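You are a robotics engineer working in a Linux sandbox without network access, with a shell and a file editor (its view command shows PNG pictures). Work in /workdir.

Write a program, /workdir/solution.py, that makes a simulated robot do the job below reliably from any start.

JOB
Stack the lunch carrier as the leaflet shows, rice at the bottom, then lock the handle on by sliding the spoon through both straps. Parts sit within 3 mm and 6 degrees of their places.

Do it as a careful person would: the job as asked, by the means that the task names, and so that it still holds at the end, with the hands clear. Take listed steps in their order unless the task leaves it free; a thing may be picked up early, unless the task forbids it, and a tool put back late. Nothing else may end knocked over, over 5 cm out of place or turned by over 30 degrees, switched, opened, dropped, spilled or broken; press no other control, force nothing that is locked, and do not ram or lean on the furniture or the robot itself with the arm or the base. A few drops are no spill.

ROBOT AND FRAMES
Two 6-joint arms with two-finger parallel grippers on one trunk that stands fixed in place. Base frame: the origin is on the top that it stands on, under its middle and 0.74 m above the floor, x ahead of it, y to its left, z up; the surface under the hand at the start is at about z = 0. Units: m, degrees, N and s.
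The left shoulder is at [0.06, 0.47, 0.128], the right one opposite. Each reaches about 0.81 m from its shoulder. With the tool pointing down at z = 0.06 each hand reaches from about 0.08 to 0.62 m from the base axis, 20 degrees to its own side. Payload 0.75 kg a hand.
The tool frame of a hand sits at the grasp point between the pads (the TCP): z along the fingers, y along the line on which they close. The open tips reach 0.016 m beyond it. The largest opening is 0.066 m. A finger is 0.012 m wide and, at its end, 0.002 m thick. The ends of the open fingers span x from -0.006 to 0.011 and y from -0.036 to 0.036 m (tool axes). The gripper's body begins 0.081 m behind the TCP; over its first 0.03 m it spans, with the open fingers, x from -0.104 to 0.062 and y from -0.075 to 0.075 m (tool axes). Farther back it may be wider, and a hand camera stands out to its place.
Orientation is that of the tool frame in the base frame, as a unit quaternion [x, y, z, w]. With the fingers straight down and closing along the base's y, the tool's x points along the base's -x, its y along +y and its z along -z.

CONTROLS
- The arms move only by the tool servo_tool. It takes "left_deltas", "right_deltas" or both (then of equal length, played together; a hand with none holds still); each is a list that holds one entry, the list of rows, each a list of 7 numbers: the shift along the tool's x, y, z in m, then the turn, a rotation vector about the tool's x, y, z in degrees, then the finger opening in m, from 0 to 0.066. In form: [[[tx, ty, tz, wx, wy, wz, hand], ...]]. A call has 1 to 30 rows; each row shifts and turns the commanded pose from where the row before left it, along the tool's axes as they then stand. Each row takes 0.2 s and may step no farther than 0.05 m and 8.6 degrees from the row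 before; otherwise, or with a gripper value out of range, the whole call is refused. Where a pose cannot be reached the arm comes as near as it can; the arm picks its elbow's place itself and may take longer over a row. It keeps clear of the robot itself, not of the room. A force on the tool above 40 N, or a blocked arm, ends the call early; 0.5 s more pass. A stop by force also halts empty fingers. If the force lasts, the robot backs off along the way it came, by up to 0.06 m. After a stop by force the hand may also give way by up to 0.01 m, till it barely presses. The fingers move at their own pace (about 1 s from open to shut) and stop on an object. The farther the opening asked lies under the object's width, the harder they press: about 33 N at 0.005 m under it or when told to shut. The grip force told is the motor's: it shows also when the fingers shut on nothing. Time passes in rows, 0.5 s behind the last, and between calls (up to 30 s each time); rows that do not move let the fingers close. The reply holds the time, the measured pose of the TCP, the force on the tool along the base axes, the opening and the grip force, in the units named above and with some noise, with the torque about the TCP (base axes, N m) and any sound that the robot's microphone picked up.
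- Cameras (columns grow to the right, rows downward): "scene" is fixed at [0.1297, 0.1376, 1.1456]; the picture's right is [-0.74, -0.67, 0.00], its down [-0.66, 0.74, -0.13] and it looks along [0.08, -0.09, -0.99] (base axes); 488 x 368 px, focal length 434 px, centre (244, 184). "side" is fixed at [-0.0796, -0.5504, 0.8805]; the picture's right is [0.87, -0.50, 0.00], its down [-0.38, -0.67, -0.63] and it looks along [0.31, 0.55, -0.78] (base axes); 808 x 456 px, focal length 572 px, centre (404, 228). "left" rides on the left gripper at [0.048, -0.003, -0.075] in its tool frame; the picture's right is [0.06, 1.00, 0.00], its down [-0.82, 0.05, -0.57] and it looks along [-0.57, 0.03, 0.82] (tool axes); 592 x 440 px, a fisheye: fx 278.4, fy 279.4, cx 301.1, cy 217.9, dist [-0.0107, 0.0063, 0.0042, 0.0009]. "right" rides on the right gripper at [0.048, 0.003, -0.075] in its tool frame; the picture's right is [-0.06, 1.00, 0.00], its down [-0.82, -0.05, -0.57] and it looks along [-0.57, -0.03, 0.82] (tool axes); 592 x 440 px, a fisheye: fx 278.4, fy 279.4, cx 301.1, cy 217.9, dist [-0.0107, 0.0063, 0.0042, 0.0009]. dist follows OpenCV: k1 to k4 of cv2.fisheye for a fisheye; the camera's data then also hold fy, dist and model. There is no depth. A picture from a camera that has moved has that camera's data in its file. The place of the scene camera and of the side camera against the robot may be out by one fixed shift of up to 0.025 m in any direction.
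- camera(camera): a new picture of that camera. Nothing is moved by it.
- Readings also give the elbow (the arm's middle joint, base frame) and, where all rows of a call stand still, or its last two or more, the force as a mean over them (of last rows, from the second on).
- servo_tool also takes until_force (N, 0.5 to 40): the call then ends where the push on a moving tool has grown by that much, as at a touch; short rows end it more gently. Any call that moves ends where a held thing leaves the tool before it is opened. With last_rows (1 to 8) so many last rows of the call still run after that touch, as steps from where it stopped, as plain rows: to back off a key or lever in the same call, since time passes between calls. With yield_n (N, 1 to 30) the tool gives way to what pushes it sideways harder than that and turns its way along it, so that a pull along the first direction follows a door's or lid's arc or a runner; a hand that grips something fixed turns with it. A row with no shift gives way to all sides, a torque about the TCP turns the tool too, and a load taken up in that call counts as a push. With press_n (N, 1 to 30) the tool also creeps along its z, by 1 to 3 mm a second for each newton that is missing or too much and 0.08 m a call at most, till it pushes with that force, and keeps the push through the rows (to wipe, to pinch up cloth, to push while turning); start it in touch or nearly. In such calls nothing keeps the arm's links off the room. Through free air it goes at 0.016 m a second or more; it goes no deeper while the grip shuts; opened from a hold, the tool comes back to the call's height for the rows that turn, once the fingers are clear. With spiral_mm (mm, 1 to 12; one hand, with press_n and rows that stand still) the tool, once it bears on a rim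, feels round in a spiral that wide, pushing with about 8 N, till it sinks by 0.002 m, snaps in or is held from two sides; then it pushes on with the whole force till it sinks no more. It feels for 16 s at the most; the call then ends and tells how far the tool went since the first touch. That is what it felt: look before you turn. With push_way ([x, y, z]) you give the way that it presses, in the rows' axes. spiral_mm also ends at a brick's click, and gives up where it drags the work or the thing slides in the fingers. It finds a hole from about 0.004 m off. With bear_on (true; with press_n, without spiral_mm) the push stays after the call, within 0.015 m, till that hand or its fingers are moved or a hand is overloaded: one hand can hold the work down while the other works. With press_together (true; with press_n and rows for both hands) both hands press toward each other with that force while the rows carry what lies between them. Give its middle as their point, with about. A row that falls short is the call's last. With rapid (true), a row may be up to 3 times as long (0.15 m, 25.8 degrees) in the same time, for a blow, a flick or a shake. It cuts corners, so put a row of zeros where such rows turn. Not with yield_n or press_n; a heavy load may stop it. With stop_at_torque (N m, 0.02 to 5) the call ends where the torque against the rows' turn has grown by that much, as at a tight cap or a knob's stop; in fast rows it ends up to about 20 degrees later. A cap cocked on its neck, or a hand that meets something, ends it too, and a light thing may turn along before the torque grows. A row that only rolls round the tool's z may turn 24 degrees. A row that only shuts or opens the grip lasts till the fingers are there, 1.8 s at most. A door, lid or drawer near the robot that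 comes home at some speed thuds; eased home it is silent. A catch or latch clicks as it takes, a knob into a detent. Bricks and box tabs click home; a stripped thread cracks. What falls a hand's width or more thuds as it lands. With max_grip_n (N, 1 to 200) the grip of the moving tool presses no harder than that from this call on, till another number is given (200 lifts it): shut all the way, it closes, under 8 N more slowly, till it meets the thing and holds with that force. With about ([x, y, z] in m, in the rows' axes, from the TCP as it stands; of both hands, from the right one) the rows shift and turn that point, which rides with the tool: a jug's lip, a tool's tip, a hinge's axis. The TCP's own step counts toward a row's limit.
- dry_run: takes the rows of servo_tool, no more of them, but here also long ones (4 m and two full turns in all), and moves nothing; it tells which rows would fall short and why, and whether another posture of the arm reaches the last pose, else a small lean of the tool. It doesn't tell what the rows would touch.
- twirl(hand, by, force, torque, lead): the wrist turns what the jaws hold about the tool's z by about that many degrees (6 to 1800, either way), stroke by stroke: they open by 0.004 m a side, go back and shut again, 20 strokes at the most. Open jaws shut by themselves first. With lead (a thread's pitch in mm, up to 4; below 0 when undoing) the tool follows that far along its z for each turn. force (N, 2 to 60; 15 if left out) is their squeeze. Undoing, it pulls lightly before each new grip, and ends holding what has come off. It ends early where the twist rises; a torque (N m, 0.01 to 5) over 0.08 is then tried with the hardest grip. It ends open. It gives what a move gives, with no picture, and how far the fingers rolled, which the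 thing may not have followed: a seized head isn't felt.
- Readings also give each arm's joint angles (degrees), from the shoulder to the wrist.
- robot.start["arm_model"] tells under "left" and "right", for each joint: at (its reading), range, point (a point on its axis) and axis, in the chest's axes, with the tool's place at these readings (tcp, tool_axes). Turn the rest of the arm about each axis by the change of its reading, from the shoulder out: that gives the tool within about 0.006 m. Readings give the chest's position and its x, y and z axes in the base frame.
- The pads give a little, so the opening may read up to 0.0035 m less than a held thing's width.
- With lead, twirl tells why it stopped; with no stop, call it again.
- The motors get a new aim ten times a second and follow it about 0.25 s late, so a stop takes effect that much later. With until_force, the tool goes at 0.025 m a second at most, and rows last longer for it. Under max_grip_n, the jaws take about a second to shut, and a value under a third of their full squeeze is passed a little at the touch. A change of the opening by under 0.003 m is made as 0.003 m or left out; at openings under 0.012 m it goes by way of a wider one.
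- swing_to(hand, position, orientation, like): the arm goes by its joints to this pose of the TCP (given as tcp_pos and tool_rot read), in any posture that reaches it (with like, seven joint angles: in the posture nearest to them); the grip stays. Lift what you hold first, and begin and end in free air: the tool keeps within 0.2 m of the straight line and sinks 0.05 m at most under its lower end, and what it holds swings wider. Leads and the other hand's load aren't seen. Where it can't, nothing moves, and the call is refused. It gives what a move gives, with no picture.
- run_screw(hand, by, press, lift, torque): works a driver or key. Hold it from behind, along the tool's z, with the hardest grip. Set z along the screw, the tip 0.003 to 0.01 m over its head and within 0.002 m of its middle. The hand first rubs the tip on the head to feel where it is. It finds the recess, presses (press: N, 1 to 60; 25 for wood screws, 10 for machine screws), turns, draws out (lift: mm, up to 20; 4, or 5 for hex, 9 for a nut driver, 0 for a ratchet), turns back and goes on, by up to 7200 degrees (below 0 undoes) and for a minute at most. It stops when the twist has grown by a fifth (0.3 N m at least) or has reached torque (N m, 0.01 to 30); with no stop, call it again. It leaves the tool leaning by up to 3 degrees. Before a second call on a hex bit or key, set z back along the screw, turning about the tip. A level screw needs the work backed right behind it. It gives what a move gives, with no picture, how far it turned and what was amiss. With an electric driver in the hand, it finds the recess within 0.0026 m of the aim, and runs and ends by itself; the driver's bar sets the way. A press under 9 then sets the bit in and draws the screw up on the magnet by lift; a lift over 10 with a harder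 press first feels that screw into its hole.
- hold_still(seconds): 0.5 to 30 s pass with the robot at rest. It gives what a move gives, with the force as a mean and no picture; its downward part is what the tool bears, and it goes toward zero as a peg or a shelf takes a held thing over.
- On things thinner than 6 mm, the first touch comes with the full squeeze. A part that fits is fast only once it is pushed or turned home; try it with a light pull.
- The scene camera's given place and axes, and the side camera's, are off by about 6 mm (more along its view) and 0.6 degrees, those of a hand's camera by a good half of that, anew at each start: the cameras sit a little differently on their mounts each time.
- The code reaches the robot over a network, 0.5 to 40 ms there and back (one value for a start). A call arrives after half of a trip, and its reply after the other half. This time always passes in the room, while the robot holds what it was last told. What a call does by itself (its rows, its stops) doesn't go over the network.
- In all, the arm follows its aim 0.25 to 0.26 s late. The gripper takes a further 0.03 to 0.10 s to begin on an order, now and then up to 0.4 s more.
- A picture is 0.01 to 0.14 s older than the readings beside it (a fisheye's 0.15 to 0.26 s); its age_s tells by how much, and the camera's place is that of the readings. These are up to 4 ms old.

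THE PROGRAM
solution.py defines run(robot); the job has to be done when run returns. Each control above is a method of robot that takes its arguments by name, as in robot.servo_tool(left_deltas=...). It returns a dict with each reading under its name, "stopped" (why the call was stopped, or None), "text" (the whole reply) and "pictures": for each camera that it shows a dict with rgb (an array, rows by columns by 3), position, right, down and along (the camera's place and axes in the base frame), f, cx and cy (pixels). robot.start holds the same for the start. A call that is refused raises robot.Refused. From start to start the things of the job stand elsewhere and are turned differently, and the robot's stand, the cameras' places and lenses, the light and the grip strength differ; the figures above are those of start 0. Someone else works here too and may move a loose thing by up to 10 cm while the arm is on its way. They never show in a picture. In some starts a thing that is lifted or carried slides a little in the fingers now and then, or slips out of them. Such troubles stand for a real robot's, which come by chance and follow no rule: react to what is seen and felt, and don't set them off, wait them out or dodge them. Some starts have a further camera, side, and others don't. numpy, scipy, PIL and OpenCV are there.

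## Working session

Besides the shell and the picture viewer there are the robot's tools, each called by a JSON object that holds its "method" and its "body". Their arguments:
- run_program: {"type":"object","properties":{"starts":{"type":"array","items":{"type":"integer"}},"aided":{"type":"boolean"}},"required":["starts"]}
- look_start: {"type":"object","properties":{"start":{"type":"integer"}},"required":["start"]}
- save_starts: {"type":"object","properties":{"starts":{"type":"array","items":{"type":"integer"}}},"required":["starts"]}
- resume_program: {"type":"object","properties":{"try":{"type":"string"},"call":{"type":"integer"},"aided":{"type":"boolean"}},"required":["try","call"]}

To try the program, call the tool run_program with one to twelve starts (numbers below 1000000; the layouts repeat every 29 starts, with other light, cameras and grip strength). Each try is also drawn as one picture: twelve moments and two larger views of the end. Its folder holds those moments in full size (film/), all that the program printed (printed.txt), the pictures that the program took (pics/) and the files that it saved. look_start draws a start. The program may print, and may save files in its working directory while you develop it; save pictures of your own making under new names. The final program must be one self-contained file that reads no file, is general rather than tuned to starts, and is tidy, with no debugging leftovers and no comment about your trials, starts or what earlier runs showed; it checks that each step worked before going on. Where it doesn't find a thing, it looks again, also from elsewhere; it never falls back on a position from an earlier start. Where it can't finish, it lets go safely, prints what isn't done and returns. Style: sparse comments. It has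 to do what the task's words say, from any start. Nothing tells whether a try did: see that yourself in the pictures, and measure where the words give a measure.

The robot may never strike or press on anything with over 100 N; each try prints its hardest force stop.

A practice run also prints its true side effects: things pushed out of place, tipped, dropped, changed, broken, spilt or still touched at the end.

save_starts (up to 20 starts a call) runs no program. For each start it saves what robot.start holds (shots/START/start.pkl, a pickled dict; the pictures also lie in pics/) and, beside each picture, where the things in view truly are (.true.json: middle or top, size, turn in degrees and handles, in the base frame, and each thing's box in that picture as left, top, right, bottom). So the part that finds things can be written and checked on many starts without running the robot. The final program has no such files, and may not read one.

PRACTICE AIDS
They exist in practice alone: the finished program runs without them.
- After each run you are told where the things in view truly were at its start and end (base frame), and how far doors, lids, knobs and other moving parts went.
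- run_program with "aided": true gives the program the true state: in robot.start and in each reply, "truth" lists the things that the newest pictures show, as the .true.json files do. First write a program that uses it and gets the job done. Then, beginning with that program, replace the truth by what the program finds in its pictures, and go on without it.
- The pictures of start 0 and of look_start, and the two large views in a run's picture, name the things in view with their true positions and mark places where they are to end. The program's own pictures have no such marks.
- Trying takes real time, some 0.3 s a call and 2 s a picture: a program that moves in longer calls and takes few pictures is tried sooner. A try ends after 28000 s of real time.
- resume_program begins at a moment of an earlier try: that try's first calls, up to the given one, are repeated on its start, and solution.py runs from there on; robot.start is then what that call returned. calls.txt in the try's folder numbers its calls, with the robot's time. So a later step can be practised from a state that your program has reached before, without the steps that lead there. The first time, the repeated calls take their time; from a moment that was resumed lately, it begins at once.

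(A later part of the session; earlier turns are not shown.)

```bash
cd /workdir && cat src/a_geom.py src/b_shapes.py
```

```text
from contextlib import contextmanager
from functools import cached_property
from itertools import combinations

import cv2
import numpy as np
from scipy.linalg import block_diag, eigh
from scipy.optimize import linear_sum_assignment
from scipy.sparse.csgraph import dijkstra
from scipy.spatial import ConvexHull
from scipy.spatial.transform import Rotation

DEG = np.pi / 180
EX, EY, EZ = np.eye(3)


def note(*a):
    pass


def unit(v):
    return v / (np.linalg.norm(v, axis=-1, keepdims=True) + 1e-12)


def spin(v):
    return Rotation.from_rotvec(v).as_matrix()


def rotvec(R):
    return Rotation.from_matrix(R).as_rotvec()


def pose(p=(0, 0, 0), R=None):
    T = np.eye(4)
    T[:3, 3] = p
    if R is not None:
        T[:3, :3] = R
    return T


def turned(axis, degrees):
    return pose(R=spin(axis * degrees * DEG))


def flat(x, y, z, yaw=0.0):
    return pose((x, y, z)) @ turned(EZ, yaw)


def inv(T):
    return pose(-T[:3, :3].T @ T[:3, 3], T[:3, :3].T)


def carry(T, points):
    return np.asarray(points, float) @ T[:3, :3].T + T[:3, 3]


def raised(T, height):
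    return pose(EZ * height) @ T


def backed(T, distance):
    return T @ pose(-EZ * distance)


def nudged(T, d):
    """T shifted by d[:3] and turned about its own origin by d[3:], both in the outer axes."""
    return pose(T[:3, 3] + d[:3], spin(d[3:]) @ T[:3, :3])


def gap(T, base):
    """The nudge that takes base to T."""
    return np.r_[T[:3, 3] - base[:3, 3], rotvec(T[:3, :3] @ base[:3, :3].T)]


def lever(arm):
    """Turns a nudge about one point into the same nudge about a point that lies arm away."""
    L = np.eye(6)
    L[:3, 3:] = np.cross(arm, np.eye(3))
    return L


def yaw_of(T):
    return np.arctan2(T[1, 0] - T[0, 1], T[0, 0] + T[1, 1]) / DEG


def tilt_of(T):
    return np.arccos(np.clip(T[2, 2], -1, 1)) / DEG


def levelled(T, z=0.0):
    return flat(T[0, 3], T[1, 3], z, yaw_of(T))


def wrap(degrees, period=360.0):
    return (degrees + period / 2) % period - period / 2


def heading(degrees):
    return np.array([np.cos(degrees * DEG), np.sin(degrees * DEG), 0.0])


def bearing(v):
    return np.arctan2(v[1], v[0]) / DEG


def spread(shift_mm, turn_deg):
    """Standard deviations of a nudge."""
    return np.r_[np.ones(3) * shift_mm * 1e-3, np.ones(3) * turn_deg * DEG]


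class Piece:
    """A convex solid, with the edges that a camera can see on it."""

    def __init__(self, points, weight=1.0, part=0):
        self.points, self.weight, self.part = np.asarray(points, float), weight, part
        hull = ConvexHull(self.points)
        self.planes = np.unique(hull.equations.round(6), axis=0)
        ends, faces = [], []
        for i, (corners, others) in enumerate(zip(hull.simplices, hull.neighbors)):
            for k, j in enumerate(others):
                if j > i and hull.equations[i, :3] @ hull.equations[j, :3] < 0.99999:
                    ends.append(self.points[np.delete(corners, k)])
                    faces.append(hull.equations[[i, j]])
        self.ends, self.faces = np.array(ends), np.array(faces)
        self.sharp = (self.faces[:, 0, :3] * self.faces[:, 1, :3]).sum(1) < 0.8

    def edges(self, eye):
        front = self.faces[..., :3] @ eye + self.faces[..., 3] > 0
        return self.ends[(front[:, 0] != front[:, 1]) | (front[:, 0] & self.sharp)]

    def hides(self, points, eye, grow):
        here = points @ self.planes[:, :3].T + self.planes[:, 3] - grow
        rate = self.planes[:, :3] @ eye + self.planes[:, 3] - grow - here
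        t = -here / np.where(np.abs(rate) < 1e-12, 1e-12, rate)
        enter = np.where(rate <= -1e-12, t, 0).max(1).clip(0)
        leave = np.where(rate > -1e-12, t, 1).min(1).clip(None, 1)
        return enter < leave

    def distance(self, points):
        return (points @ self.planes[:, :3].T + self.planes[:, 3]).max(-1)


class Shape:
    """Convex pieces, and lines drawn on them as (corners, outward normal, weight, part).

    level is the height of the outline that is searched for from above, period its symmetry in degrees.
    """

    def __init__(self, pieces, marks=(), level=0.0, period=180):
        self.pieces, self.marks = pieces, marks
        self.level, self.period = level, period
        self.parts = 1 + max(p.part for p in pieces)
        points = np.vstack([p.points for p in pieces])
        self.middle = (points.min(0) + points.max(0)) / 2
        self.radius = np.linalg.norm(points - self.middle, axis=1).max()

    @cached_property
    def balls(self):
        """Small balls (x, y, z, radius) strewn evenly over the edges."""
        ends = np.vstack([p.ends for p in self.pieces])
        points = np.linspace(ends[:, 0], ends[:, 1], 12).reshape(-1, 3)
        away, chosen = np.linalg.norm(points - self.middle, axis=1) + 1, []
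        while away.max() > 0.016:
            chosen.append(points[away.argmax()])
            away = np.minimum(away, np.linalg.norm(points - chosen[-1], axis=1))
        return np.c_[chosen, np.full(len(chosen), 0.003)]

    def outline(self, eye, step):
        """Rows of (point, tangent, weight, part) on the edges seen from eye, about step radians apart."""
        groups = [(p.edges(eye), p.weight, p.part, p) for p in self.pieces if p.weight > 0]
        groups += [(np.stack([c, np.roll(c, -1, 0)], 1), w, part, None) for c, n, w, part in self.marks if (eye - c[0]) @ n > 0]
        rows = [np.zeros((0, 8))]
        for ends, weight, part, own in groups:
            span = ends[:, 1] - ends[:, 0]
            seen = np.linalg.norm(unit(ends[:, 1] - eye) - unit(ends[:, 0] - eye), axis=1) / step
            count = np.ceil(seen).astype(int)
            k = np.repeat(np.arange(len(ends)), count)
            along = (np.arange(len(k)) - np.repeat(np.cumsum(count) - count, count) + 0.5) / count[k]
            points = ends[k, 0] + span[k] * along[:, None]
            free = np.ones(len(k), bool)
            for other in self.pieces:
                if other is not own:
                    free &= ~other.hides(points, eye, 1e-4 if own else -2e-4)
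            rows.append(np.c_[points, unit(span[k]), weight * seen[k] / count[k], np.full(len(k), part)][free])
        return np.vstack(rows)

    def hides(self, points, eye, grow):
        return np.any([p.hides(points, eye, grow) for p in self.pieces], axis=0)

    def distance(self, points):
        return np.min([p.distance(points) for p in self.pieces], axis=0)


def circle(r, z, n=64):
    a = np.arange(n) * 2 * np.pi / n
    return np.c_[r * np.cos(a), r * np.sin(a), np.full(n, z)]


def lathe(*rings, n=64):
    return np.vstack([circle(r, z, n) for r, z in rings])


def block(xs, ys, zs):
    return np.array([(x, y, z) for x in xs for y in ys for z in zs])


def rectangle(xs, ys, zs):
    return block(xs, ys, zs)[[0, 1, 3, 2]]


def mm(points):
    return np.asarray(points, float) / 1000


def pot_shape():
    return Shape([Piece(mm(lathe((54, 5.5), (54, 45)))), Piece(mm(lathe((49, 0), (50.5, 5.5))), 0.3)],
                 [(mm(circle(51.5, 45)), EZ, 1.0, 0)], level=0.045, period=0)


def tier_shape():
    pot = pot_shape()
    lug = np.vstack([block((50, 64.2), (14.5, 17.7), (29.5, 40)), block((50, 64.2), [17.7], [26])])
    lugs = [Piece(mm(lug * (sx, sy, 1)), 2.0, 1) for sx in (-1, 1) for sy in (-1, 1)]
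    return Shape(pot.pieces + lugs, pot.marks, level=0.045)


def frame_shape():
    pieces, marks = [Piece(mm(lathe((55.5, 0), (55.5, 8.5))))], [(mm(circle(50.5, 8.5)), EZ, 0.5, 0)]
    for part, side in ((1, -1), (2, 1)):
        xs = (side * 58.1, side * 60.5)
        tongue = np.vstack([block(xs, (-11, 11), (229, 243)), block(xs, (-7, 7), [248])])
        pieces += [Piece(mm(block(xs, (-13, 13), (0, 229))), 1.0, part), Piece(mm(tongue), 1.5, part)]
        for x, out in zip(xs, (-side, side)):
            marks.append((mm(rectangle([x], (-6.6, 6.6), (231.3, 237.5))), out * EX, 1.5, part))
    return Shape(pieces, marks, level=0.008)


def lid_shape():
    cover, knob = lathe((55.2, 5.7), (55.2, 6.1), (12, 9)), lathe((10.2, 9), (10.7, 22), n=32)
    return Shape([Piece(mm(cover)), Piece(mm(knob), 1.0, 1)], level=0.006, period=0)


def handle_shape():
    plate = np.vstack([block((-72, 72), (-17, 17), (3, 3.3)), block((-69, 69), (-20, 20), (3, 3.3))])
    bar = lathe((7, -27.4), (7, 27.4), n=24)[:, [0, 2, 1]] + (0, 0, 50)
    slots = [(mm(rectangle((x - 2.7, x + 2.7), (-11.7, 11.7), [3.3])), EZ, 1.5, 0) for x in (-59.4, 59.4)]
    return Shape([Piece(mm(plate)), Piece(mm(bar), 1.0, 1)], slots, level=0.003)


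def spoon_shape():
    stem = block((-85, 62), (-5.1, 5.1), (2.7, 3))
    tip = np.vstack([block((-95.2, -85), (-5.1, 5.1), (2.7, 3)), block([-100.8], (-2.2, 2.2), (2.7, 3))])
    bowl = lathe((0.5, -4), (1, 3.2), n=32) * (21.5, 14.2, 1) + (78.3, 0, 0)
    return Shape([Piece(mm(stem)), Piece(mm(bowl), 1.5, 1), Piece(mm(tip), 3.0, 2)], level=0.003, period=360)


def finger_shape(opening):
    wedge = np.vstack([block((-0.7, 9), (0, 2), [15]), [(18.8, 7.1, -38.4), (19.9, 24.8, -38), (-25.4, 6.9, -54), (-20, 24, -54)]])
    root = np.vstack([block([26.5], (6.7, 25.6), [-44.5]), block([29], (6.7, 25.6), [-56]), block((-27, 23), (7, 25.6), (-50, -76))])
    return Shape([Piece(mm(part * (1, side, 1)) + side * EY * opening / 2, weight)
                  for side in (-1, 1) for part, weight in ((wedge, 1.0), (root, 0.0))])


POT, TIER, FRAME, LID, HANDLE, SPOON = pot_shape(), tier_shape(), frame_shape(), lid_shape(), handle_shape(), spoon_shape()
BOARD = Shape([Piece(mm(block((-155, 155), (-135, 135), (0, 8))))], level=0.008)
```

```bash
cd /workdir && cat src/c_vision.py src/d_belief.py
```

```text
def faint(colours):
    """The squared contrast of an edge that is only half believed; less in the shade."""
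    return 120 * np.minimum(1, (colours.mean(-1) + 20) / 140) ** 2


def edge_maps(image, clear):
    """For each of 12 directions, how plainly an edge of that direction runs through each pixel."""
    gx, gy = (cv2.Sobel(image, cv2.CV_32F, *d, scale=0.125) for d in ((1, 0), (0, 1)))
    xx, xy, yy = (cv2.GaussianBlur((a * b).sum(2), (0, 0), 0.5) for a, b in ((gx, gx), (gx, gy), (gy, gy)))
    maps, floor = [], faint(cv2.blur(image, (5, 5)))
    for a in np.arange(12) * np.pi / 12:
        across = xx * float(np.cos(a) ** 2) + xy * float(np.sin(2 * a)) + yy * float(np.sin(a) ** 2)
        maps.append(across / (across + 6 * (xx + yy - across) + floor) * clear)
    return (255 * np.array(maps)).astype(np.uint8)


def widened(maps, reach):
    disc = cv2.getStructuringElement(cv2.MORPH_ELLIPSE, (2 * reach + 1,) * 2)
    return np.array([cv2.GaussianBlur(cv2.dilate(m, disc), (0, 0), 0.6 * reach) for m in maps])


def direction_bins(way):
    return np.rint(np.arctan2(way[..., 0], -way[..., 1]) * 12 / np.pi).astype(int) % 12


class View:
    """One fisheye picture with its pose T, the pixels that are clear and the things that stand in its way."""

    def __init__(self, picture):
        axes = np.array([picture['right'], picture['down'], picture['along']]).T
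        self.T = pose(picture['position'], Rotation.from_matrix(axes).as_matrix())
        self.f = np.array([picture['f'], picture['fy']], float)
        self.c = np.array([picture['cx'], picture['cy']], float) - 0.5
        self.k = [*np.array(picture['dist'], float)[::-1], 1.0]
        self.image = cv2.GaussianBlur(np.asarray(picture['rgb'], np.float32)[..., :3], (0, 0), 0.6)
        h, w = self.image.shape[:2]
        self.clear = np.zeros((h, w), np.uint8)
        self.clear[2:-2, 2:-2] = 1
        y, x = np.ogrid[:h, :w]
        self.clear[np.hypot(x - self.c[0], y - self.c[1]) > 1.03 * self.f[0]] = 0
        self.screens, self.balls = [], np.zeros((0, 4))
        self.maps = {}

    def lens(self, X):
        """Pixels of points in the camera's axes."""
        r = np.hypot(X[..., 0], X[..., 1]) + 1e-12
        t = np.minimum(np.arctan2(r, X[..., 2]), 1.5)
        return X[..., :2] * (t * np.polyval(self.k, t * t) / r)[..., None] * self.f + self.c

    def pixels(self, points):
        return self.lens(carry(inv(self.T), points))

    def index(self, uv):
        h, w = self.clear.shape
        return np.rint(uv[..., 1]).clip(0, h - 1).astype(int), np.rint(uv[..., 0]).clip(0, w - 1).astype(int)

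    def sample(self, uv):
        uv = uv.astype(np.float32)
        return cv2.remap(self.image, uv[..., 0], uv[..., 1], cv2.INTER_LINEAR, borderMode=cv2.BORDER_REPLICATE)

    def silhouette(self, shape, T, grow):
        mask = np.zeros_like(self.clear)
        for piece in shape.pieces:
            points = np.linspace(piece.ends[:, 0], piece.ends[:, 1], 8).reshape(-1, 3)
            X = carry(inv(self.T) @ T, points)
            X = X[X[:, 2] > 0]
            if len(X) > 2:
                cv2.fillConvexPoly(mask, cv2.convexHull(np.rint(self.lens(X)).astype(np.int32)), 1)
        return cv2.dilate(mask, np.ones((2 * grow + 1,) * 2, np.uint8)) > 0

    def shows(self, points):
        eye = self.T[:3, 3]
        free = self.clear[self.index(self.pixels(points))] > 0
        free &= ~behind(points, eye, self.balls)
        for shape, T in self.screens:
            near = free & behind(points, eye, np.r_[carry(T, shape.middle), shape.radius][None])
            if near.any():
                free[near] = ~shape.hides(carry(inv(T), points[near]), carry(inv(T), eye), -3e-4)
        return free

    def outline(self, shape, T, step=4.0):
        """The shape's unhidden edge points, about step pixels apart, in its own frame."""
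        rows = shape.outline(carry(inv(T), self.T[:3, 3]), step / self.f[0])
        return rows[self.shows(carry(T, rows[:, :3]))]

    def scores(self, outline, poses, reach):
        """The mean edge response within reach pixels of an outline, for many poses at once."""
        if not self.maps:
            self.maps[0] = edge_maps(self.image, self.clear)
        if reach not in self.maps:
            self.maps[reach] = widened(self.maps[0], reach)
        points, tangents, weights = outline[:, :3], outline[:, 3:6], outline[:, 6]
        seen = inv(self.T) @ poses
        X = points @ seen[:, :3, :3].transpose(0, 2, 1) + seen[:, None, :3, 3]
        uv = self.lens(X)
        way = self.lens(X + 1e-3 * tangents @ seen[:, :3, :3].transpose(0, 2, 1)) - uv
        return self.maps[reach][(direction_bins(way), *self.index(uv))] @ weights / (255 * weights.sum())

    def motion(self, outline, T):
        """An outline's pixels, its directions there, and how fast a nudge of T moves it across itself."""
        arm, R = outline[:, :3] @ T[:3, :3].T, self.T[:3, :3]
        X = (arm + T[:3, 3] - self.T[:3, 3]) @ R
        uv = self.lens(X)
        slope = np.stack([self.lens(X + 1e-5 * row) - uv for row in R], -1) / 1e-5
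        way = unit(np.einsum('nij,nj->ni', slope, outline[:, 3:6] @ T[:3, :3].T))
        push = np.einsum('ni,nij->nj', way[:, ::-1] * (1, -1), slope)
        return uv, way, np.c_[push, np.cross(arm, push)]

    def match(self, uv, way, width):
        """How far across each outline point the nearest edge lies, and how far to trust that."""
        s = np.arange(-np.ceil(2.5 * width + 2), np.ceil(2.5 * width + 2) + 0.1, 0.5)
        line = uv[:, None] + (way[:, ::-1] * (1, -1))[:, None] * s[:, None]
        before, middle, after = (self.sample(line + way[:, None] * k) for k in (-1.3, 0, 1.3))
        profile = (before + middle + after) / 3
        edge = np.linalg.norm(profile[:, 2:] - profile[:, :-2], axis=2)
        skew = np.linalg.norm(after - before, axis=2)[:, 2:-2] / 2.6
        a, b, c = edge[:, :-2], edge[:, 1:-1], edge[:, 2:]
        peak = (b > a) & (b >= c)
        at = s[2:-2] + 0.25 * (a - c) / np.minimum(a + c - 2 * b, -1e-6) * peak
        vote = b * b / (b * b + 6 * skew * skew + faint(profile[:, 2:-2])) * peak * np.exp(-0.5 * (at / width) ** 2)
        best = vote.argmax(1)[:, None]
        return np.take_along_axis(at, best, 1)[:, 0], vote.max(1) ** 2 / (vote.sum(1) + 1e-6)


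def behind(points, eye, balls):
    """Which points have one of the balls (x, y, z, radius) between them and the eye."""
    rays, centres = points - eye, balls[:, :3] - eye
    length = (rays * rays).sum(1)[:, None]
    along = rays @ centres.T
    t = (along / length).clip(0, 1)
    return ((centres * centres).sum(1) - 2 * t * along + t * t * length < balls[:, 3] ** 2).any(1)


class Fit:
    """A pose drawn onto a picture's edges, with its information and the share of its outline that was found."""

    def __init__(self, view, shape, T, prior, stiffness, widths, outline=None):
        self.information, self.share, self.extent = np.zeros((6, 6)), 0.0, 0.0
        self.found, self.shown = np.zeros((2, shape.parts))
        outline = view.outline(shape, T) if outline is None else outline
        if len(outline) >= 8:
            for width in widths:
                uv, way, J = view.motion(outline, T)
                offset, trust = view.match(uv, way, width)
                weight = outline[:, 6] * trust / (1.5 * width) ** 2
                self.information = J.T @ (J * weight[:, None])
                pull = J.T @ (weight * offset) - stiffness @ gap(T, prior)
                T = nudged(T, np.linalg.solve(self.information + stiffness, pull))
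            self.found, self.shown = (np.bincount(outline[:, 7].astype(int), outline[:, 6] * w, shape.parts) for w in (trust, 1))
            self.extent = self.shown.sum()
            self.share = self.found.sum() / self.extent
            self.centre = carry(T, np.average(outline[:, :3], 0, outline[:, 6]))
        self.T, self.shift = T, gap(T, prior)
        self.surprise = self.shift @ stiffness @ self.shift
        self.value = self.share - 0.003 * self.surprise


def scatter(T, steps):
    poses = np.tile(T, (len(steps), 1, 1))
    poses[:, :3, :3] = spin(steps[:, 3:]) @ T[:3, :3]
    poses[:, :3, 3] += steps[:, :3]
    return poses


def locate(view, shape, guess, covariance):
    """The best fit among the poses that a guess and its covariance allow."""
    rng = np.random.default_rng(0)
    stiffness = np.linalg.inv(covariance)
    outline = view.outline(shape, guess)
    if len(outline) < 8:
        return Fit(view, shape, guess, guess, stiffness, (), outline)
    J = view.motion(outline, guess)[2]
    squares, basis = eigh(J.T @ J / len(J), stiffness)
    travel = np.sqrt(squares.clip(1e-6))
    starts = [guess]
    if travel.max() > 1.2:
        coarse = rng.permutation(outline)[:130]
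        reaches = (4, 2, 2, 1) if travel.max() > 5 else (2, 1)
        count = int(np.clip(20 * np.prod(np.maximum(1, 3 * travel / reaches[0])), 100, 4000))
        steps = rng.normal(size=(count, 6)) * 1.2 * (travel > 0.5)
        for reach in reaches:
            value = view.scores(coarse, scatter(guess, steps @ basis.T), reach) - 0.003 * (steps ** 2).sum(1)
            best, rest = [], steps[np.argsort(-value)]
            while len(rest) and len(best) < 14:
                best.append(rest[0])
                rest = rest[np.linalg.norm((rest - rest[0]) * travel, axis=1) > reach]
            jitter = rng.normal(size=(len(best), 40, 6)) * np.minimum(0.6, 0.5 * reach / travel)
            jitter[:, 0] = 0
            steps = (np.array(best)[:, None] + jitter).reshape(-1, 6)
        starts += [nudged(guess, basis @ b) for b in best[:5]]
    fit = max((Fit(view, shape, T, guess, stiffness, (1.5, 1.5, 1.2, 1, 1, 0.8), outline) for T in starts), key=lambda f: f.value)
    return Fit(view, shape, fit.T, guess, stiffness, (1, 0.8, 0.8, 0.8))


def sweep(views, shape, rest, count):
    """Likely poses of a shape that lies flat at height rest, anywhere on the table that the views leave open."""
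    cell, pad = 0.002, 110
    xs, ys = np.arange(0.02, 0.64, cell), np.arange(-0.56, 0.72, cell)
    grid = np.stack([*np.meshgrid(xs, ys), np.full((len(ys), len(xs)), rest + shape.level)], -1)
    maps, clear = np.zeros((12, len(ys), len(xs)), np.float32), np.zeros((len(ys), len(xs)), np.float32)
    for view in views:
        uv, steep = view.pixels(grid), -unit(grid - view.T[:3, 3])[..., 2]
        weight = (view.open[view.index(uv)] * (steep > 0.5) * steep ** 2).astype(np.float32)
        maps += widened(edge_maps(view.sample(uv), cv2.erode(np.float32(weight > 0), None)), 1) * weight
        clear += weight
    if not clear.any():
        return []
    rows, columns = (np.flatnonzero(clear.any(axis)) for axis in (1, 0))
    window = np.s_[rows[0]:rows[-1] + 1, columns[0]:columns[-1] + 1]
    maps = np.pad((maps / 255 / np.maximum(clear, 0.25))[(slice(None), *window)], ((0, 0), (pad, pad), (pad, pad)))
    grid, clear = grid[window], np.pad(clear[window] > 0, pad)
    h, w = grid.shape[:2]

    edges = shape.outline(EZ * 10, 2e-4)
    edges = edges[(np.abs(edges[:, 2] - shape.level) < 0.004) & (np.abs(edges[:, 5]) < 0.5)]
    edges = edges[np.searchsorted(np.cumsum(edges[:, 6]), (np.arange(90) + 0.5) / 90 * edges[:, 6].sum())]
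    parts = [edges[chosen] for chosen in (edges[:, 7] == 0, edges[:, 7] > 0) if chosen.sum() > 10]
    round_ = np.ptp(np.hypot(edges[:, 0], edges[:, 1])) < 0.01
    best, best_yaw = np.zeros((h, w), np.float32), np.zeros((h, w))
    for yaw in [0] if round_ else np.arange(0, shape.period, 0.2 / shape.radius):
        R = turned(EZ, yaw)
        total = np.ones((h, w), np.float32)
        for part in parts:
            hits, seen = np.zeros((h, w), np.float32), np.zeros((h, w), np.uint8)
            for (j, i), k in zip(np.rint(carry(R, part[:, :3])[:, :2] / cell).astype(int) + pad, direction_bins(carry(R, part[:, 3:6]))):
                hits += maps[k, i:i + h, j:j + w]
                seen += clear[i:i + h, j:j + w]
            total *= (hits / np.maximum(seen, np.float32(0.75 * len(part)))) ** (1 / len(parts))
        best_yaw[total > best] = yaw
        best = np.maximum(best, total)

    found = []
    while len(found) < count and best.max() > 0.2:
        i, j = np.unravel_index(best.argmax(), best.shape)
        best[max(0, i - 8):i + 9, max(0, j - 8):j + 9] = 0
        T = flat(*grid[i, j, :2], rest, best_yaw[i, j])
        found.append(best_turn(views, shape, T) if round_ and shape.period else T)
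    return found


def best_turn(views, shape, T):
    """T, turned about its axis to where the lugs or straps are seen."""
    poses = [T @ turned(EZ, yaw) for yaw in range(0, 180, 3)]
    sticking_out = Shape([p for p in shape.pieces if p.part > 0])
    found, shown = np.zeros((2, len(poses)))
    for view in views:
        for i, P in enumerate(poses if view.shows(carry(T, shape.balls[:, :3])).mean() > 0.2 else []):
            outline = view.outline(sticking_out, P, 5.0)
            outline = outline[~shape.pieces[0].hides(outline[:, :3], carry(inv(P), view.T[:3, 3]), 0.001)]
            if len(outline):
                found[i] += view.scores(outline, P[None], 1)[0] * outline[:, 6].sum()
                shown[i] += outline[:, 6].sum()
    return poses[int(np.argmax(found / (shown + 12)))]


class Belief:
    """One Kalman filter over the arms' errors, the cameras' mounts and the poses of all things."""

    def __init__(self):
        self.P = np.zeros((0, 0))
        self.members = []

    def join(self, member, sigma):
        self.P = block_diag(self.P, np.diag(sigma ** 2))
        self.members.append(member)
        return slice(len(self.P) - len(sigma), len(self.P))

    def fade(self, block, keep):
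        self.P[block] *= keep
        self.P[:, block] *= keep

    def update(self, H, information, pull):
        gain = self.P @ H.T @ np.linalg.inv(np.eye(6) + information @ H @ self.P @ H.T)
        self.P -= gain @ information @ H @ self.P
        self.P = (self.P + self.P.T) / 2
        step = gain @ pull
        for member in self.members:
            member.correct(step[member.block])


class Node:
    """A pose that rides on a parent, or stands in the base frame."""

    def __init__(self, belief, parent, local, sigma, shape=None, name=''):
        self.belief, self.parent, self.local, self.shape, self.name = belief, parent, local, shape, name
        self.block = belief.join(self, sigma)

    def pose(self):
        return self.parent.pose() @ self.local if self.parent else self.local

    def slopes(self, point):
        """How the filter's entries nudge this pose, about a point."""
        H = self.parent.slopes(point) if self.parent else np.zeros((6, len(self.belief.P)))
        R = self.parent.pose()[:3, :3] if self.parent else np.eye(3)
        H[:, self.block] = lever(point - self.pose()[:3, 3]) @ block_diag(R, R)
        return H

    def correct(self, step):
        self.local = nudged(self.local, step)

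    def put(self, parent, T, sigma):
        self.parent, self.local = parent, inv(parent.pose()) @ T if parent else T
        self.belief.fade(self.block, 0.0)
        self.loosen(sigma)

    def loosen(self, sigma, about=None):
        """Allows for a nudge that was not seen, about the node's origin or a point in its own frame."""
        L = np.eye(6) if about is None else lever(-self.local[:3, :3] @ about)
        if self.shape is SPOON:
            # It lies level and keeps its roll between flat pads, which pictures tell poorly.
            L[:, 3:] -= np.outer(L[:, 3:] @ self.local[:3, 0], self.local[:3, 0])
        self.belief.P[self.block, self.block] += L @ np.diag(sigma ** 2) @ L.T
```

```bash
cd /workdir && cat src/e_arm.py src/f_world.py
```

```text
class Trouble(Exception):
    pass


DOWN = pose(R=np.diag([-1.0, 1.0, -1.0]))
FLANGE = pose((0.1997, 0, 0)) @ turned(EY, -90) @ DOWN
UPPER_ARM, FOREARM = np.array([0.06, 0, 0.3]), 0.3
AXES = (2, 1, 1, 0, 1, 0)
LOWEST = np.array([-100, -29, 29, -100, 12, -166]) * DEG
HIGHEST = np.array([100, 66, 165, 100, 122, 166]) * DEG
WOBBLE = spread(0.8, 0.3)
OPEN = 0.066


def hinge(axis, angles):
    T = np.tile(np.eye(4), (*np.shape(angles), 1, 1))
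    i, j = (axis + 1) % 3, (axis + 2) % 3
    T[..., i, i] = T[..., j, j] = np.cos(angles)
    T[..., j, i], T[..., i, j] = np.sin(angles), -np.sin(angles)
    return T


def links(shoulder, q):
    """The frames of the six joints and of the tool, for one posture or many."""
    before = (pose(shoulder), np.eye(4), pose(UPPER_ARM) @ turned(EY, -90), np.eye(4), pose(EX * FOREARM), np.eye(4))
    T, frames = np.eye(4), []
    for j, (axis, step) in enumerate(zip(AXES, before)):
        T = T @ step @ hinge(axis, q[..., j])
        frames.append(T)
    return frames + [T @ FLANGE]


def posture(shoulder, T):
    """The joint angles for one tool pose or many; out of reach the arm is taken as stretched."""
    hand = T @ inv(FLANGE)
    x, y, z = np.moveaxis(hand[..., :3, 3] - shoulder, -1, 0)
    a, b, d = np.linalg.norm(UPPER_ARM), FOREARM, np.sqrt(x * x + y * y + z * z)
    bent = np.arctan2(UPPER_ARM[0], UPPER_ARM[2])
    waist = np.arctan2(y, x)
    upper = np.arctan2(np.hypot(x, y), z) - np.arccos(np.clip((a * a + d * d - b * b) / (2 * a * d), -1, 1)) - bent
    elbow = np.pi - np.arccos(np.clip((a * a + b * b - d * d) / (2 * a * b), -1, 1)) + bent
    M = hinge(1, np.pi / 2 - upper - elbow) @ hinge(2, -waist) @ hand
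    return np.stack([waist, upper, elbow, np.arctan2(M[..., 1, 0], -M[..., 2, 0]), np.arccos(M[..., 0, 0].clip(-1, 1)),
                     np.arctan2(M[..., 0, 1], M[..., 0, 2])], -1)


def leeway(q):
    """Degrees that the nearest joint has left."""
    return np.minimum(q - LOWEST, HIGHEST - q).min(-1) / DEG


def eased(count):
    return (1 - np.cos(np.pi * np.arange(1, count + 1) / count)) / 2


def hand_balls(opening):
    """Balls (x, y, z, radius) round the gripper; the first four are its fingers' ends."""
    half = opening * 500
    finger = [(4, half + 1, 10, 6), (2, half + 5, -8, 12), (8, half + 12, -32, 15), (-10, half + 12, -38, 16),
              (10, half + 16, -60, 21), (-10, half + 16, -62, 20), (-3, 53, -96, 26), (-3, 20, -98, 29)]
    body = [(48, 0, -82, 19), (-78, 0, -100, 30), (-45, 0, -122, 30), (0, 0, -135, 36), (0, 0, -170, 36)]
    return mm([(x, side * y, z, r) for x, y, z, r in finger for side in (-1, 1)] + body)


def moved(T, balls):
    centres = balls[:, :3] @ np.swapaxes(T[..., :3, :3], -1, -2) + T[..., None, :3, 3]
    return np.concatenate([centres, np.broadcast_to(balls[:, 3:], (*centres.shape[:-1], 1))], -1)


class Lag:
    """Learns how far each joint rests from its aim: an offset, sag under the hand and under a tier, friction, and a local rest."""

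    def __init__(self):
        self.weights = DEG * np.array([[0, 0, 0, 0.1, 0, 0], [-0.8, 2.6, 0.3, 0, 1.6, 0], [0.5, -1.3, 1.1, 0.2, 0.6, 0],
                                       [0, -3, 6, 0.15, 0, 0], [0, 5, 6, 0.15, 0, 0], [0, 0, 0, 0.15, 0, 0]])
        self.local = 0.3 * DEG
        self.P = np.array([np.diag(DEG * np.array([0.3, 1.5, tier, 0.1, 0.4, 0.3])) ** 2 for tier in (0, 0.4, 0.6, 4, 4, 4)])

    @staticmethod
    def terms(q, way, load):
        frames = links(np.zeros(3), q)

        def levers(point):
            return np.array([T[:3, axis] @ np.cross(EZ, point - T[:3, 3]) for axis, T in zip(AXES, frames)])

        hand = levers((frames[4][:3, 3] + frames[6][:3, 3]) / 2)
        tier = levers(carry(frames[6], load.local[:3, 3])) if load and load.shape is TIER else np.zeros(6)
        return np.stack([np.ones(6), hand, tier, -way, -way * np.abs(hand), np.ones(6)], 1) * np.abs(way)[:, None]

    def expect(self, terms):
        return (terms * self.weights).sum(1)

    def fade(self, travel):
        keep = np.exp(-travel / (25 * DEG))
        self.weights[:, -1] *= keep
        self.P[:, -1] *= keep
        self.P[:, :, -1] *= keep
        self.P[:, -1, -1] += self.local ** 2 * (1 - keep ** 2)

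    def learn(self, terms, lag):
        linked = np.einsum('jab,jb->ja', self.P, terms)
        gain = linked / ((linked * terms).sum(1) + (0.18 * DEG) ** 2)[:, None]
        self.weights += gain * (lag - self.expect(terms)).clip(-DEG, DEG)[:, None]
        self.P -= gain[:, :, None] * linked[:, None]


class Arm:
    """One arm: its readings, its errors as the filter knows them, and its motions in true poses."""

    def __init__(self, world, side):
        self.world, self.side, self.belief = world, side, world.belief
        start = world.robot.start
        self.shoulder = np.add(start['chest position'], start['arm_model'][side]['point'][1])
        self.errors = np.zeros(9)
        self.block = self.belief.join(self, np.r_[np.array([1.5, 0.7, 0.7, 3.5, 0.9, 2.0]) * DEG, 0.003, 0.003, 0.002])
        self.tool = Node(self.belief, self, np.eye(4), WOBBLE)
        self.q = None
        self.read(start)
        self.command, self.asked = self.reading, None
        self.lag = Lag()
        self.blank = View(start['pictures'][side])
        self.blank.clear[self.blank.silhouette(finger_shape(OPEN), self.reading, 10)] = 0
        self.mount = inv(self.reading) @ self.blank.T
        self.camera = Node(self.belief, self.tool, self.mount, np.r_[0.004, 0.003, 0.005, np.full(3, 0.4 * DEG)])
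        self.fingers = Node(self.belief, self.tool, np.eye(4), np.zeros(6), name='fingers')
        self.held = None

    def read(self, reply):
        self.opening = reply[self.side + '_opening']
        self.stands_at(pose(reply[self.side + '_tcp_pos'], Rotation.from_quat(reply[self.side + '_tool_rot']).as_matrix()))

    def stands_at(self, reading):
        q = posture(self.shoulder, reading)
        if self.q is not None:
            keep = np.exp(-np.linalg.norm(q - self.q) / (50 * DEG))
            self.tool.local = nudged(np.eye(4), keep * gap(self.tool.local, np.eye(4)))
            self.belief.fade(self.tool.block, keep)
            self.tool.loosen(WOBBLE * np.sqrt(1 - keep ** 2))
        self.reading, self.q = reading, q
        self.correct(0)

    def correct(self, step):
        self.errors = self.errors + step
        self.frames = self.true_links(self.q)

    def true_links(self, q):
        return links(self.shoulder + self.errors[6:], q + self.errors[:6])

    def pose(self):
        return self.frames[-1]

    def slopes(self, point):
        H = np.zeros((6, len(self.belief.P)))
        own = H[:, self.block]
        for j, (axis, T) in enumerate(zip(AXES, self.frames)):
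            own[:, j] = np.r_[np.cross(T[:3, axis], point - T[:3, 3]), T[:3, axis]]
        own[:3, 6:] = np.eye(3)
        return H

    def joints(self, T):
        return posture(self.shoulder + self.errors[6:], T @ inv(self.tool.local)) - self.errors[:6]

    def balls(self, q, opening=None):
        frames = self.true_links(q)
        forearm = mm([(x, 0, 0, 36) for x in range(0, 301, 50)])
        upper = mm([(0, 0, z, 45) for z in (0, 80, 160, 240)])
        hand = hand_balls(self.opening if opening is None else opening)
        return np.concatenate([moved(frames[-1] @ self.tool.local, hand), moved(frames[2], forearm), moved(frames[1], upper)], -2)

    def servo(self, rows):
        for i in range(0, len(rows), 30):
            try:
                reply = self.world.robot.servo_tool(**{self.side + '_deltas': [rows[i:i + 30]]})
            except self.world.robot.Refused as refusal:
                self.command = self.reading
                raise Trouble(f'the {self.side} arm refuses a move: {refusal}')
            for arm in self.world.arms:
                arm.read(reply)
            if reply['stopped']:
                self.command = self.reading
                raise Trouble(f'the {self.side} arm {reply["stopped"]}')

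    def play(self, path, free=True):
        """Goes through postures, one a row, with each joint's aim led by as much as it trails."""
        resting = self.q - posture(self.shoulder, self.command)
        way, anchor, rows = np.zeros(6), self.q, []
        for q in path:
            goes = np.abs(q - anchor) > 0.05 * DEG
            self.lag.fade(np.linalg.norm(q - anchor) + 0.75 * DEG / len(path))
            way, anchor = np.where(goes, np.sign(q - anchor), way), np.where(goes, q, anchor)
            terms = self.lag.terms(anchor, way, self.held)
            aim = links(self.shoulder, anchor - np.where(way, self.lag.expect(terms), resting))[-1]
            step = inv(self.command) @ aim
            turn = rotvec(step[:3, :3])
            count = int(max(np.linalg.norm(step[:3, 3]) / 0.048, np.linalg.norm(turn) / (8.3 * DEG))) + 1
            for k in range(count):
                shift = spin(-turn * k / count) @ step[:3, 3] / count
                rows.append([*map(float, shift), *map(float, turn / count / DEG), self.asked])
            self.command = aim
        before = self.q
        self.servo(rows + [[0.0] * 6 + [self.asked]])
        note('move', self, before, path, way, free)
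        if free:
            self.lag.learn(terms, self.q - posture(self.shoulder, self.command))

    def line(self, start, goal, pace):
        d = gap(goal, start)
        count = int(1.6 * max(np.linalg.norm(d[:3]) / pace, np.linalg.norm(d[3:]) / (300 * pace * DEG))) + 2
        return self.joints(scatter(start, eased(count)[:, None] * d))

    def glide(self, goal, pace=0.012, free=True):
        """Takes the tool straight to a pose, by pace metres a row at most; free says that it touches nothing."""
        path = self.line(self.tool.pose(), goal, pace)
        if leeway(path[-1]) < min(-4, leeway(self.q)):
            raise Trouble(f'a pose is out of the {self.side} arm\'s reach')
        self.play(path, free)

    def retreat(self, distance):
        self.play(self.line(self.tool.pose(), backed(self.tool.pose(), distance), 0.012), free=False)

    def miss(self, goal):
        """How far the load, or else the fingers' ends, are from where a pose would have them; height counts less."""
        points = carry(self.held.local, self.held.shape.balls[:, :3]) if self.held else hand_balls(self.opening)[:4, :3]
        return np.linalg.norm((carry(goal, points) - carry(self.tool.pose(), points)) * (1, 1, 0.6), axis=1).max()

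    def settle(self, goal, within, tries):
        for _ in range(tries):
            if self.miss(goal) < within:
                return
            self.glide(goal, 0.005)

    def pause(self):
        self.servo([[0.0] * 6 + [self.asked]] * 2)

    def grip(self, opening):
        if opening != self.asked:
            self.asked = float(opening)
            self.pause()

    def holding(self, T):
        """The tool pose that puts the held thing at T."""
        return T @ inv(self.held.local)


POLE = mm([(0, 0, 25, 58)] + [(-0.45 * z, 0, z, 36) for z in range(70, 500, 45)])
LEAFLET_SIDE = Shape([Piece(mm(np.vstack([block((500, 800), (-210, 370), [0]), block((630, 800), (-210, 370), [270])])))])
FIT_ERROR = np.diag(spread(0.35, 0.25) ** 2)


class World:
    """The arms and the things, with the means to look at them and to move among them."""

    def __init__(self, robot):
        self.robot, self.belief, self.rng = robot, Belief(), np.random.default_rng(0)
        self.things, self.floor = [], 0.0
        self.arms = self.left, self.right = Arm(self, 'left'), Arm(self, 'right')

    def other(self, arm):
        return self.right if arm is self.left else self.left

    def add(self, name, shape, T, sigma):
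        self.things.append(Node(self.belief, None, T, sigma, shape, name))
        return self.things[-1]

    def named(self, name):
        return next((t for t in self.things if t.name == name), None)

    @contextmanager
    def above(self, floor):
        """Keeps the arms above a height while it is not known what stands on the table."""
        before, self.floor = self.floor, floor
        try:
            yield
        finally:
            self.floor = before

    def picture(self, arm):
        view = View(self.robot.camera(camera=arm.side)['pictures'][arm.side])
        arm.stands_at(view.T @ inv(arm.mount))
        view.arm, view.reading = arm, arm.reading
        view.balls = self.other(arm).balls(self.other(arm).q)[2:]
        arm.fingers.shape = finger_shape(arm.opening)
        if arm.asked == OPEN:
            self.see(view, arm.fingers)
        view.T = arm.camera.pose()
        view.clear[view.silhouette(arm.fingers.shape, arm.tool.pose(), 4)] = 0
        view.maps = {}
        return view

    def screen(self, view, thing):
        view.screens = [(t.shape, t.pose()) for t in self.things if t is not thing and t.shape is not BOARD]

    def compare(self, view, thing):
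        """A thing's best fit in a picture, with the slopes and the covariance of its pose against the camera."""
        T, camera = thing.pose(), view.arm.camera
        view.T = camera.pose()
        self.screen(view, thing)
        H = thing.slopes(T[:3, 3]) - camera.slopes(T[:3, 3])
        about = lever(-T[:3, :3] @ thing.shape.middle)
        covariance = H @ self.belief.P @ H.T + about @ FIT_ERROR @ about.T
        return locate(view, thing.shape, T, covariance), H, covariance

    def see(self, view, thing, need=0.3, slack=None, about=None):
        """Fits a thing in a picture and tells the filter; with slack the thing may have moved."""
        fit, H, covariance = self.compare(view, thing)
        fit.jumped = False
        if slack is not None and fit.extent >= 25:
            steady = self.belief.P.copy()
            thing.loosen(slack, about)
            loose = self.compare(view, thing)
            if loose[0].extent >= 25 and loose[0].share > max(need, 1.12 * fit.share + 0.02):
                fit, H, covariance = loose
                fit.jumped = True
            else:
                self.belief.P = steady
        note('see', view, thing, fit)
        fit.good = fit.extent >= 25 and fit.share >= need
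        if fit.good:
            about = lever(thing.pose()[:3, 3] - fit.centre)
            damp = np.linalg.inv(np.eye(6) + fit.information @ about @ FIT_ERROR @ about.T)
            pull = (fit.information + np.linalg.inv(covariance)) @ fit.shift
            self.belief.update(H, damp @ fit.information, damp @ pull)
        return fit

    def room(self, arm, q, ignore=None, opening=None, keep_off=()):
        """How near the arm and its load come to anything, for many postures."""
        balls = arm.balls(q, opening)[:, :-4]
        if arm.held:
            load = moved(arm.true_links(q)[-1] @ arm.tool.local @ arm.held.local, arm.held.shape.balls)
            balls = np.concatenate([balls, load], 1)
        points, radii = balls[..., :3], balls[..., 3]
        nearest = points[..., 2] - self.floor
        others = np.vstack([POLE, self.other(arm).balls(self.other(arm).q), *keep_off])
        nearest = np.minimum(nearest, (np.linalg.norm(points[..., None, :] - others[:, :3], axis=-1) - others[:, 3]).min(-1) - 0.015)
        nearest = np.minimum(nearest, LEAFLET_SIDE.distance(points) + 0.02)
        for thing in self.things:
            if thing is not arm.held and thing is not ignore:
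                local = carry(inv(thing.pose()), points)
                near = np.linalg.norm(local - thing.shape.middle, axis=-1) < thing.shape.radius + 0.08
                if near.any():
                    nearest[near] = np.minimum(nearest[near], thing.shape.distance(local[near]))
        return (nearest - radii).min(1)

    def travel(self, arm, goal):
        path = Route(self, arm, goal).postures(0.025 if arm.held else 0.04)
        if path is None:
            raise Trouble(f'the {arm.side} arm has no free way')
        arm.play(path)


class Route:
    """A free way to a pose, in arcs about the shoulder that keep a load level."""

    def __init__(self, world, arm, goal):
        self.world, self.arm = world, arm
        self.upright = pose(R=(arm.held.local if arm.held else inv(DOWN))[:3, :3])
        self.ends = a, b = np.array([self.coordinates(arm.tool.pose()), self.coordinates(goal)])
        q = np.array([arm.q, arm.joints(goal)])
        roll = q[1, 5] - q[0, 5]
        b[6] = a[6] - roll + wrap(b[6] - a[6] + roll, 2 * np.pi)
        self.rooms, self.spare = world.room(arm, q) - 0.002, min(0, leeway(q).min() - 1)

    def coordinates(self, T):
        """Bearing, radius and height, then lean and twist."""
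        d, level = T[:3, 3] - self.arm.shoulder * (1, 1, 0), T @ self.upright
        waist, yaw = np.arctan2(d[1], d[0]), yaw_of(level) * DEG
        lean = rotvec((hinge(2, -waist) @ level @ hinge(2, waist - yaw))[:3, :3])
        return np.r_[waist, np.hypot(d[0], d[1]), d[2], lean, yaw - waist]

    def joints(self, c):
        T = np.tile(np.eye(4), (len(c), 1, 1))
        T[:, :3, :3], T[:, 0, 3], T[:, 2, 3] = spin(c[:, 3:6]), c[:, 1], c[:, 2]
        return self.arm.joints(pose(self.arm.shoulder * (1, 1, 0)) @ hinge(2, c[:, 0]) @ T @ hinge(2, c[:, 6]) @ inv(self.upright))

    @staticmethod
    def length(c, d):
        return np.linalg.norm((c - d) * (0.4, 1, 1, 0.12, 0.12, 0.12, 0.06), axis=-1)

    def tolls(self, c):
        """What a metre costs at each place: more near things, and without limit where the arm cannot be."""
        q = self.joints(c)
        room = self.world.room(self.arm, q)
        least = np.minimum(0.012, (self.rooms + 0.02 * self.length(c[:, None], self.ends)).min(1))
        return np.where((leeway(q) >= self.spare) & (room >= least), 1 + (np.maximum(0, 0.03 - room) / 0.008) ** 2, np.inf)

    def cost(self, c, d):
        places = np.linspace(c, d, int(self.length(c, d) / 0.008) + 3)
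        smooth = np.abs(np.diff(self.joints(places), axis=0)).max() < 25 * DEG
        return (self.length(c, d) + 0.02) * self.tolls(places).mean() if smooth else np.inf

    def search(self, count):
        rng, (a, b) = self.world.rng, self.ends
        places = between(a, b, rng.uniform(-0.6, 1.6, count).clip(0, 1))
        places[:, 3:6] *= rng.uniform(0, 3, (count, 1)).clip(0, 1)
        places[:, :3] += rng.normal(0, (0.15, 0.04, 0.05), (count, 3)) * (rng.random((count, 3)) < 0.5)
        places[:, 1:3] = np.where(rng.random((count, 2)) < 0.5, places[:, 1:3], rng.uniform((0.22, 0.09), (0.46, 0.36), (count, 2)))
        places = np.vstack([a, b, places[self.tolls(places) < 2.5]])
        lengths = self.length(places[:, None], places) + 0.02
        costs, known, doubt = lengths.copy(), np.eye(len(places), dtype=bool), np.zeros(len(places))
        for _ in range(2 * count):
            way = shortest(costs * (1 + lengths / 0.1) + ~known * (doubt + doubt[:, None]))
            legs = [(i, j) for i, j in zip(way, way[1:]) if not known[i, j]]
            for i, j in legs or combinations(way, 2):
                costs[i, j] = costs[j, i] = self.cost(places[i], places[j])
                known[i, j] = known[j, i] = True
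                doubt[[i, j]] += 0.05 * np.isinf(costs[i, j])
            if not legs:
                return places[shortest(np.where(known, costs, np.inf))]
        return []

    def postures(self, pace):
        """One posture a row, coming to rest at each corner; None where no way is found."""
        way = self.ends if self.cost(*self.ends) < 1.3 * self.length(*self.ends) + 0.05 else []
        for count in (200, 600):
            way = way if len(way) else self.search(count)
        legs = [between(c, d, eased(int(1.57 * max(self.length(c, d), 0.2 * np.abs(c - d)[3:].max()) / pace) + 2)) for c, d in zip(way, way[1:])]
        return self.joints(np.vstack(legs)) if legs else None


def between(a, b, t):
    return a + t[:, None] * (b - a)


def shortest(costs):
    """The nodes on the cheapest way from node 0 to node 1."""
    total, before = dijkstra(costs, indices=1, return_predecessors=True)
    way = [0] if np.isfinite(total[0]) else []
    while way and way[-1] != 1:
        way.append(before[way[-1]])
    return way
```

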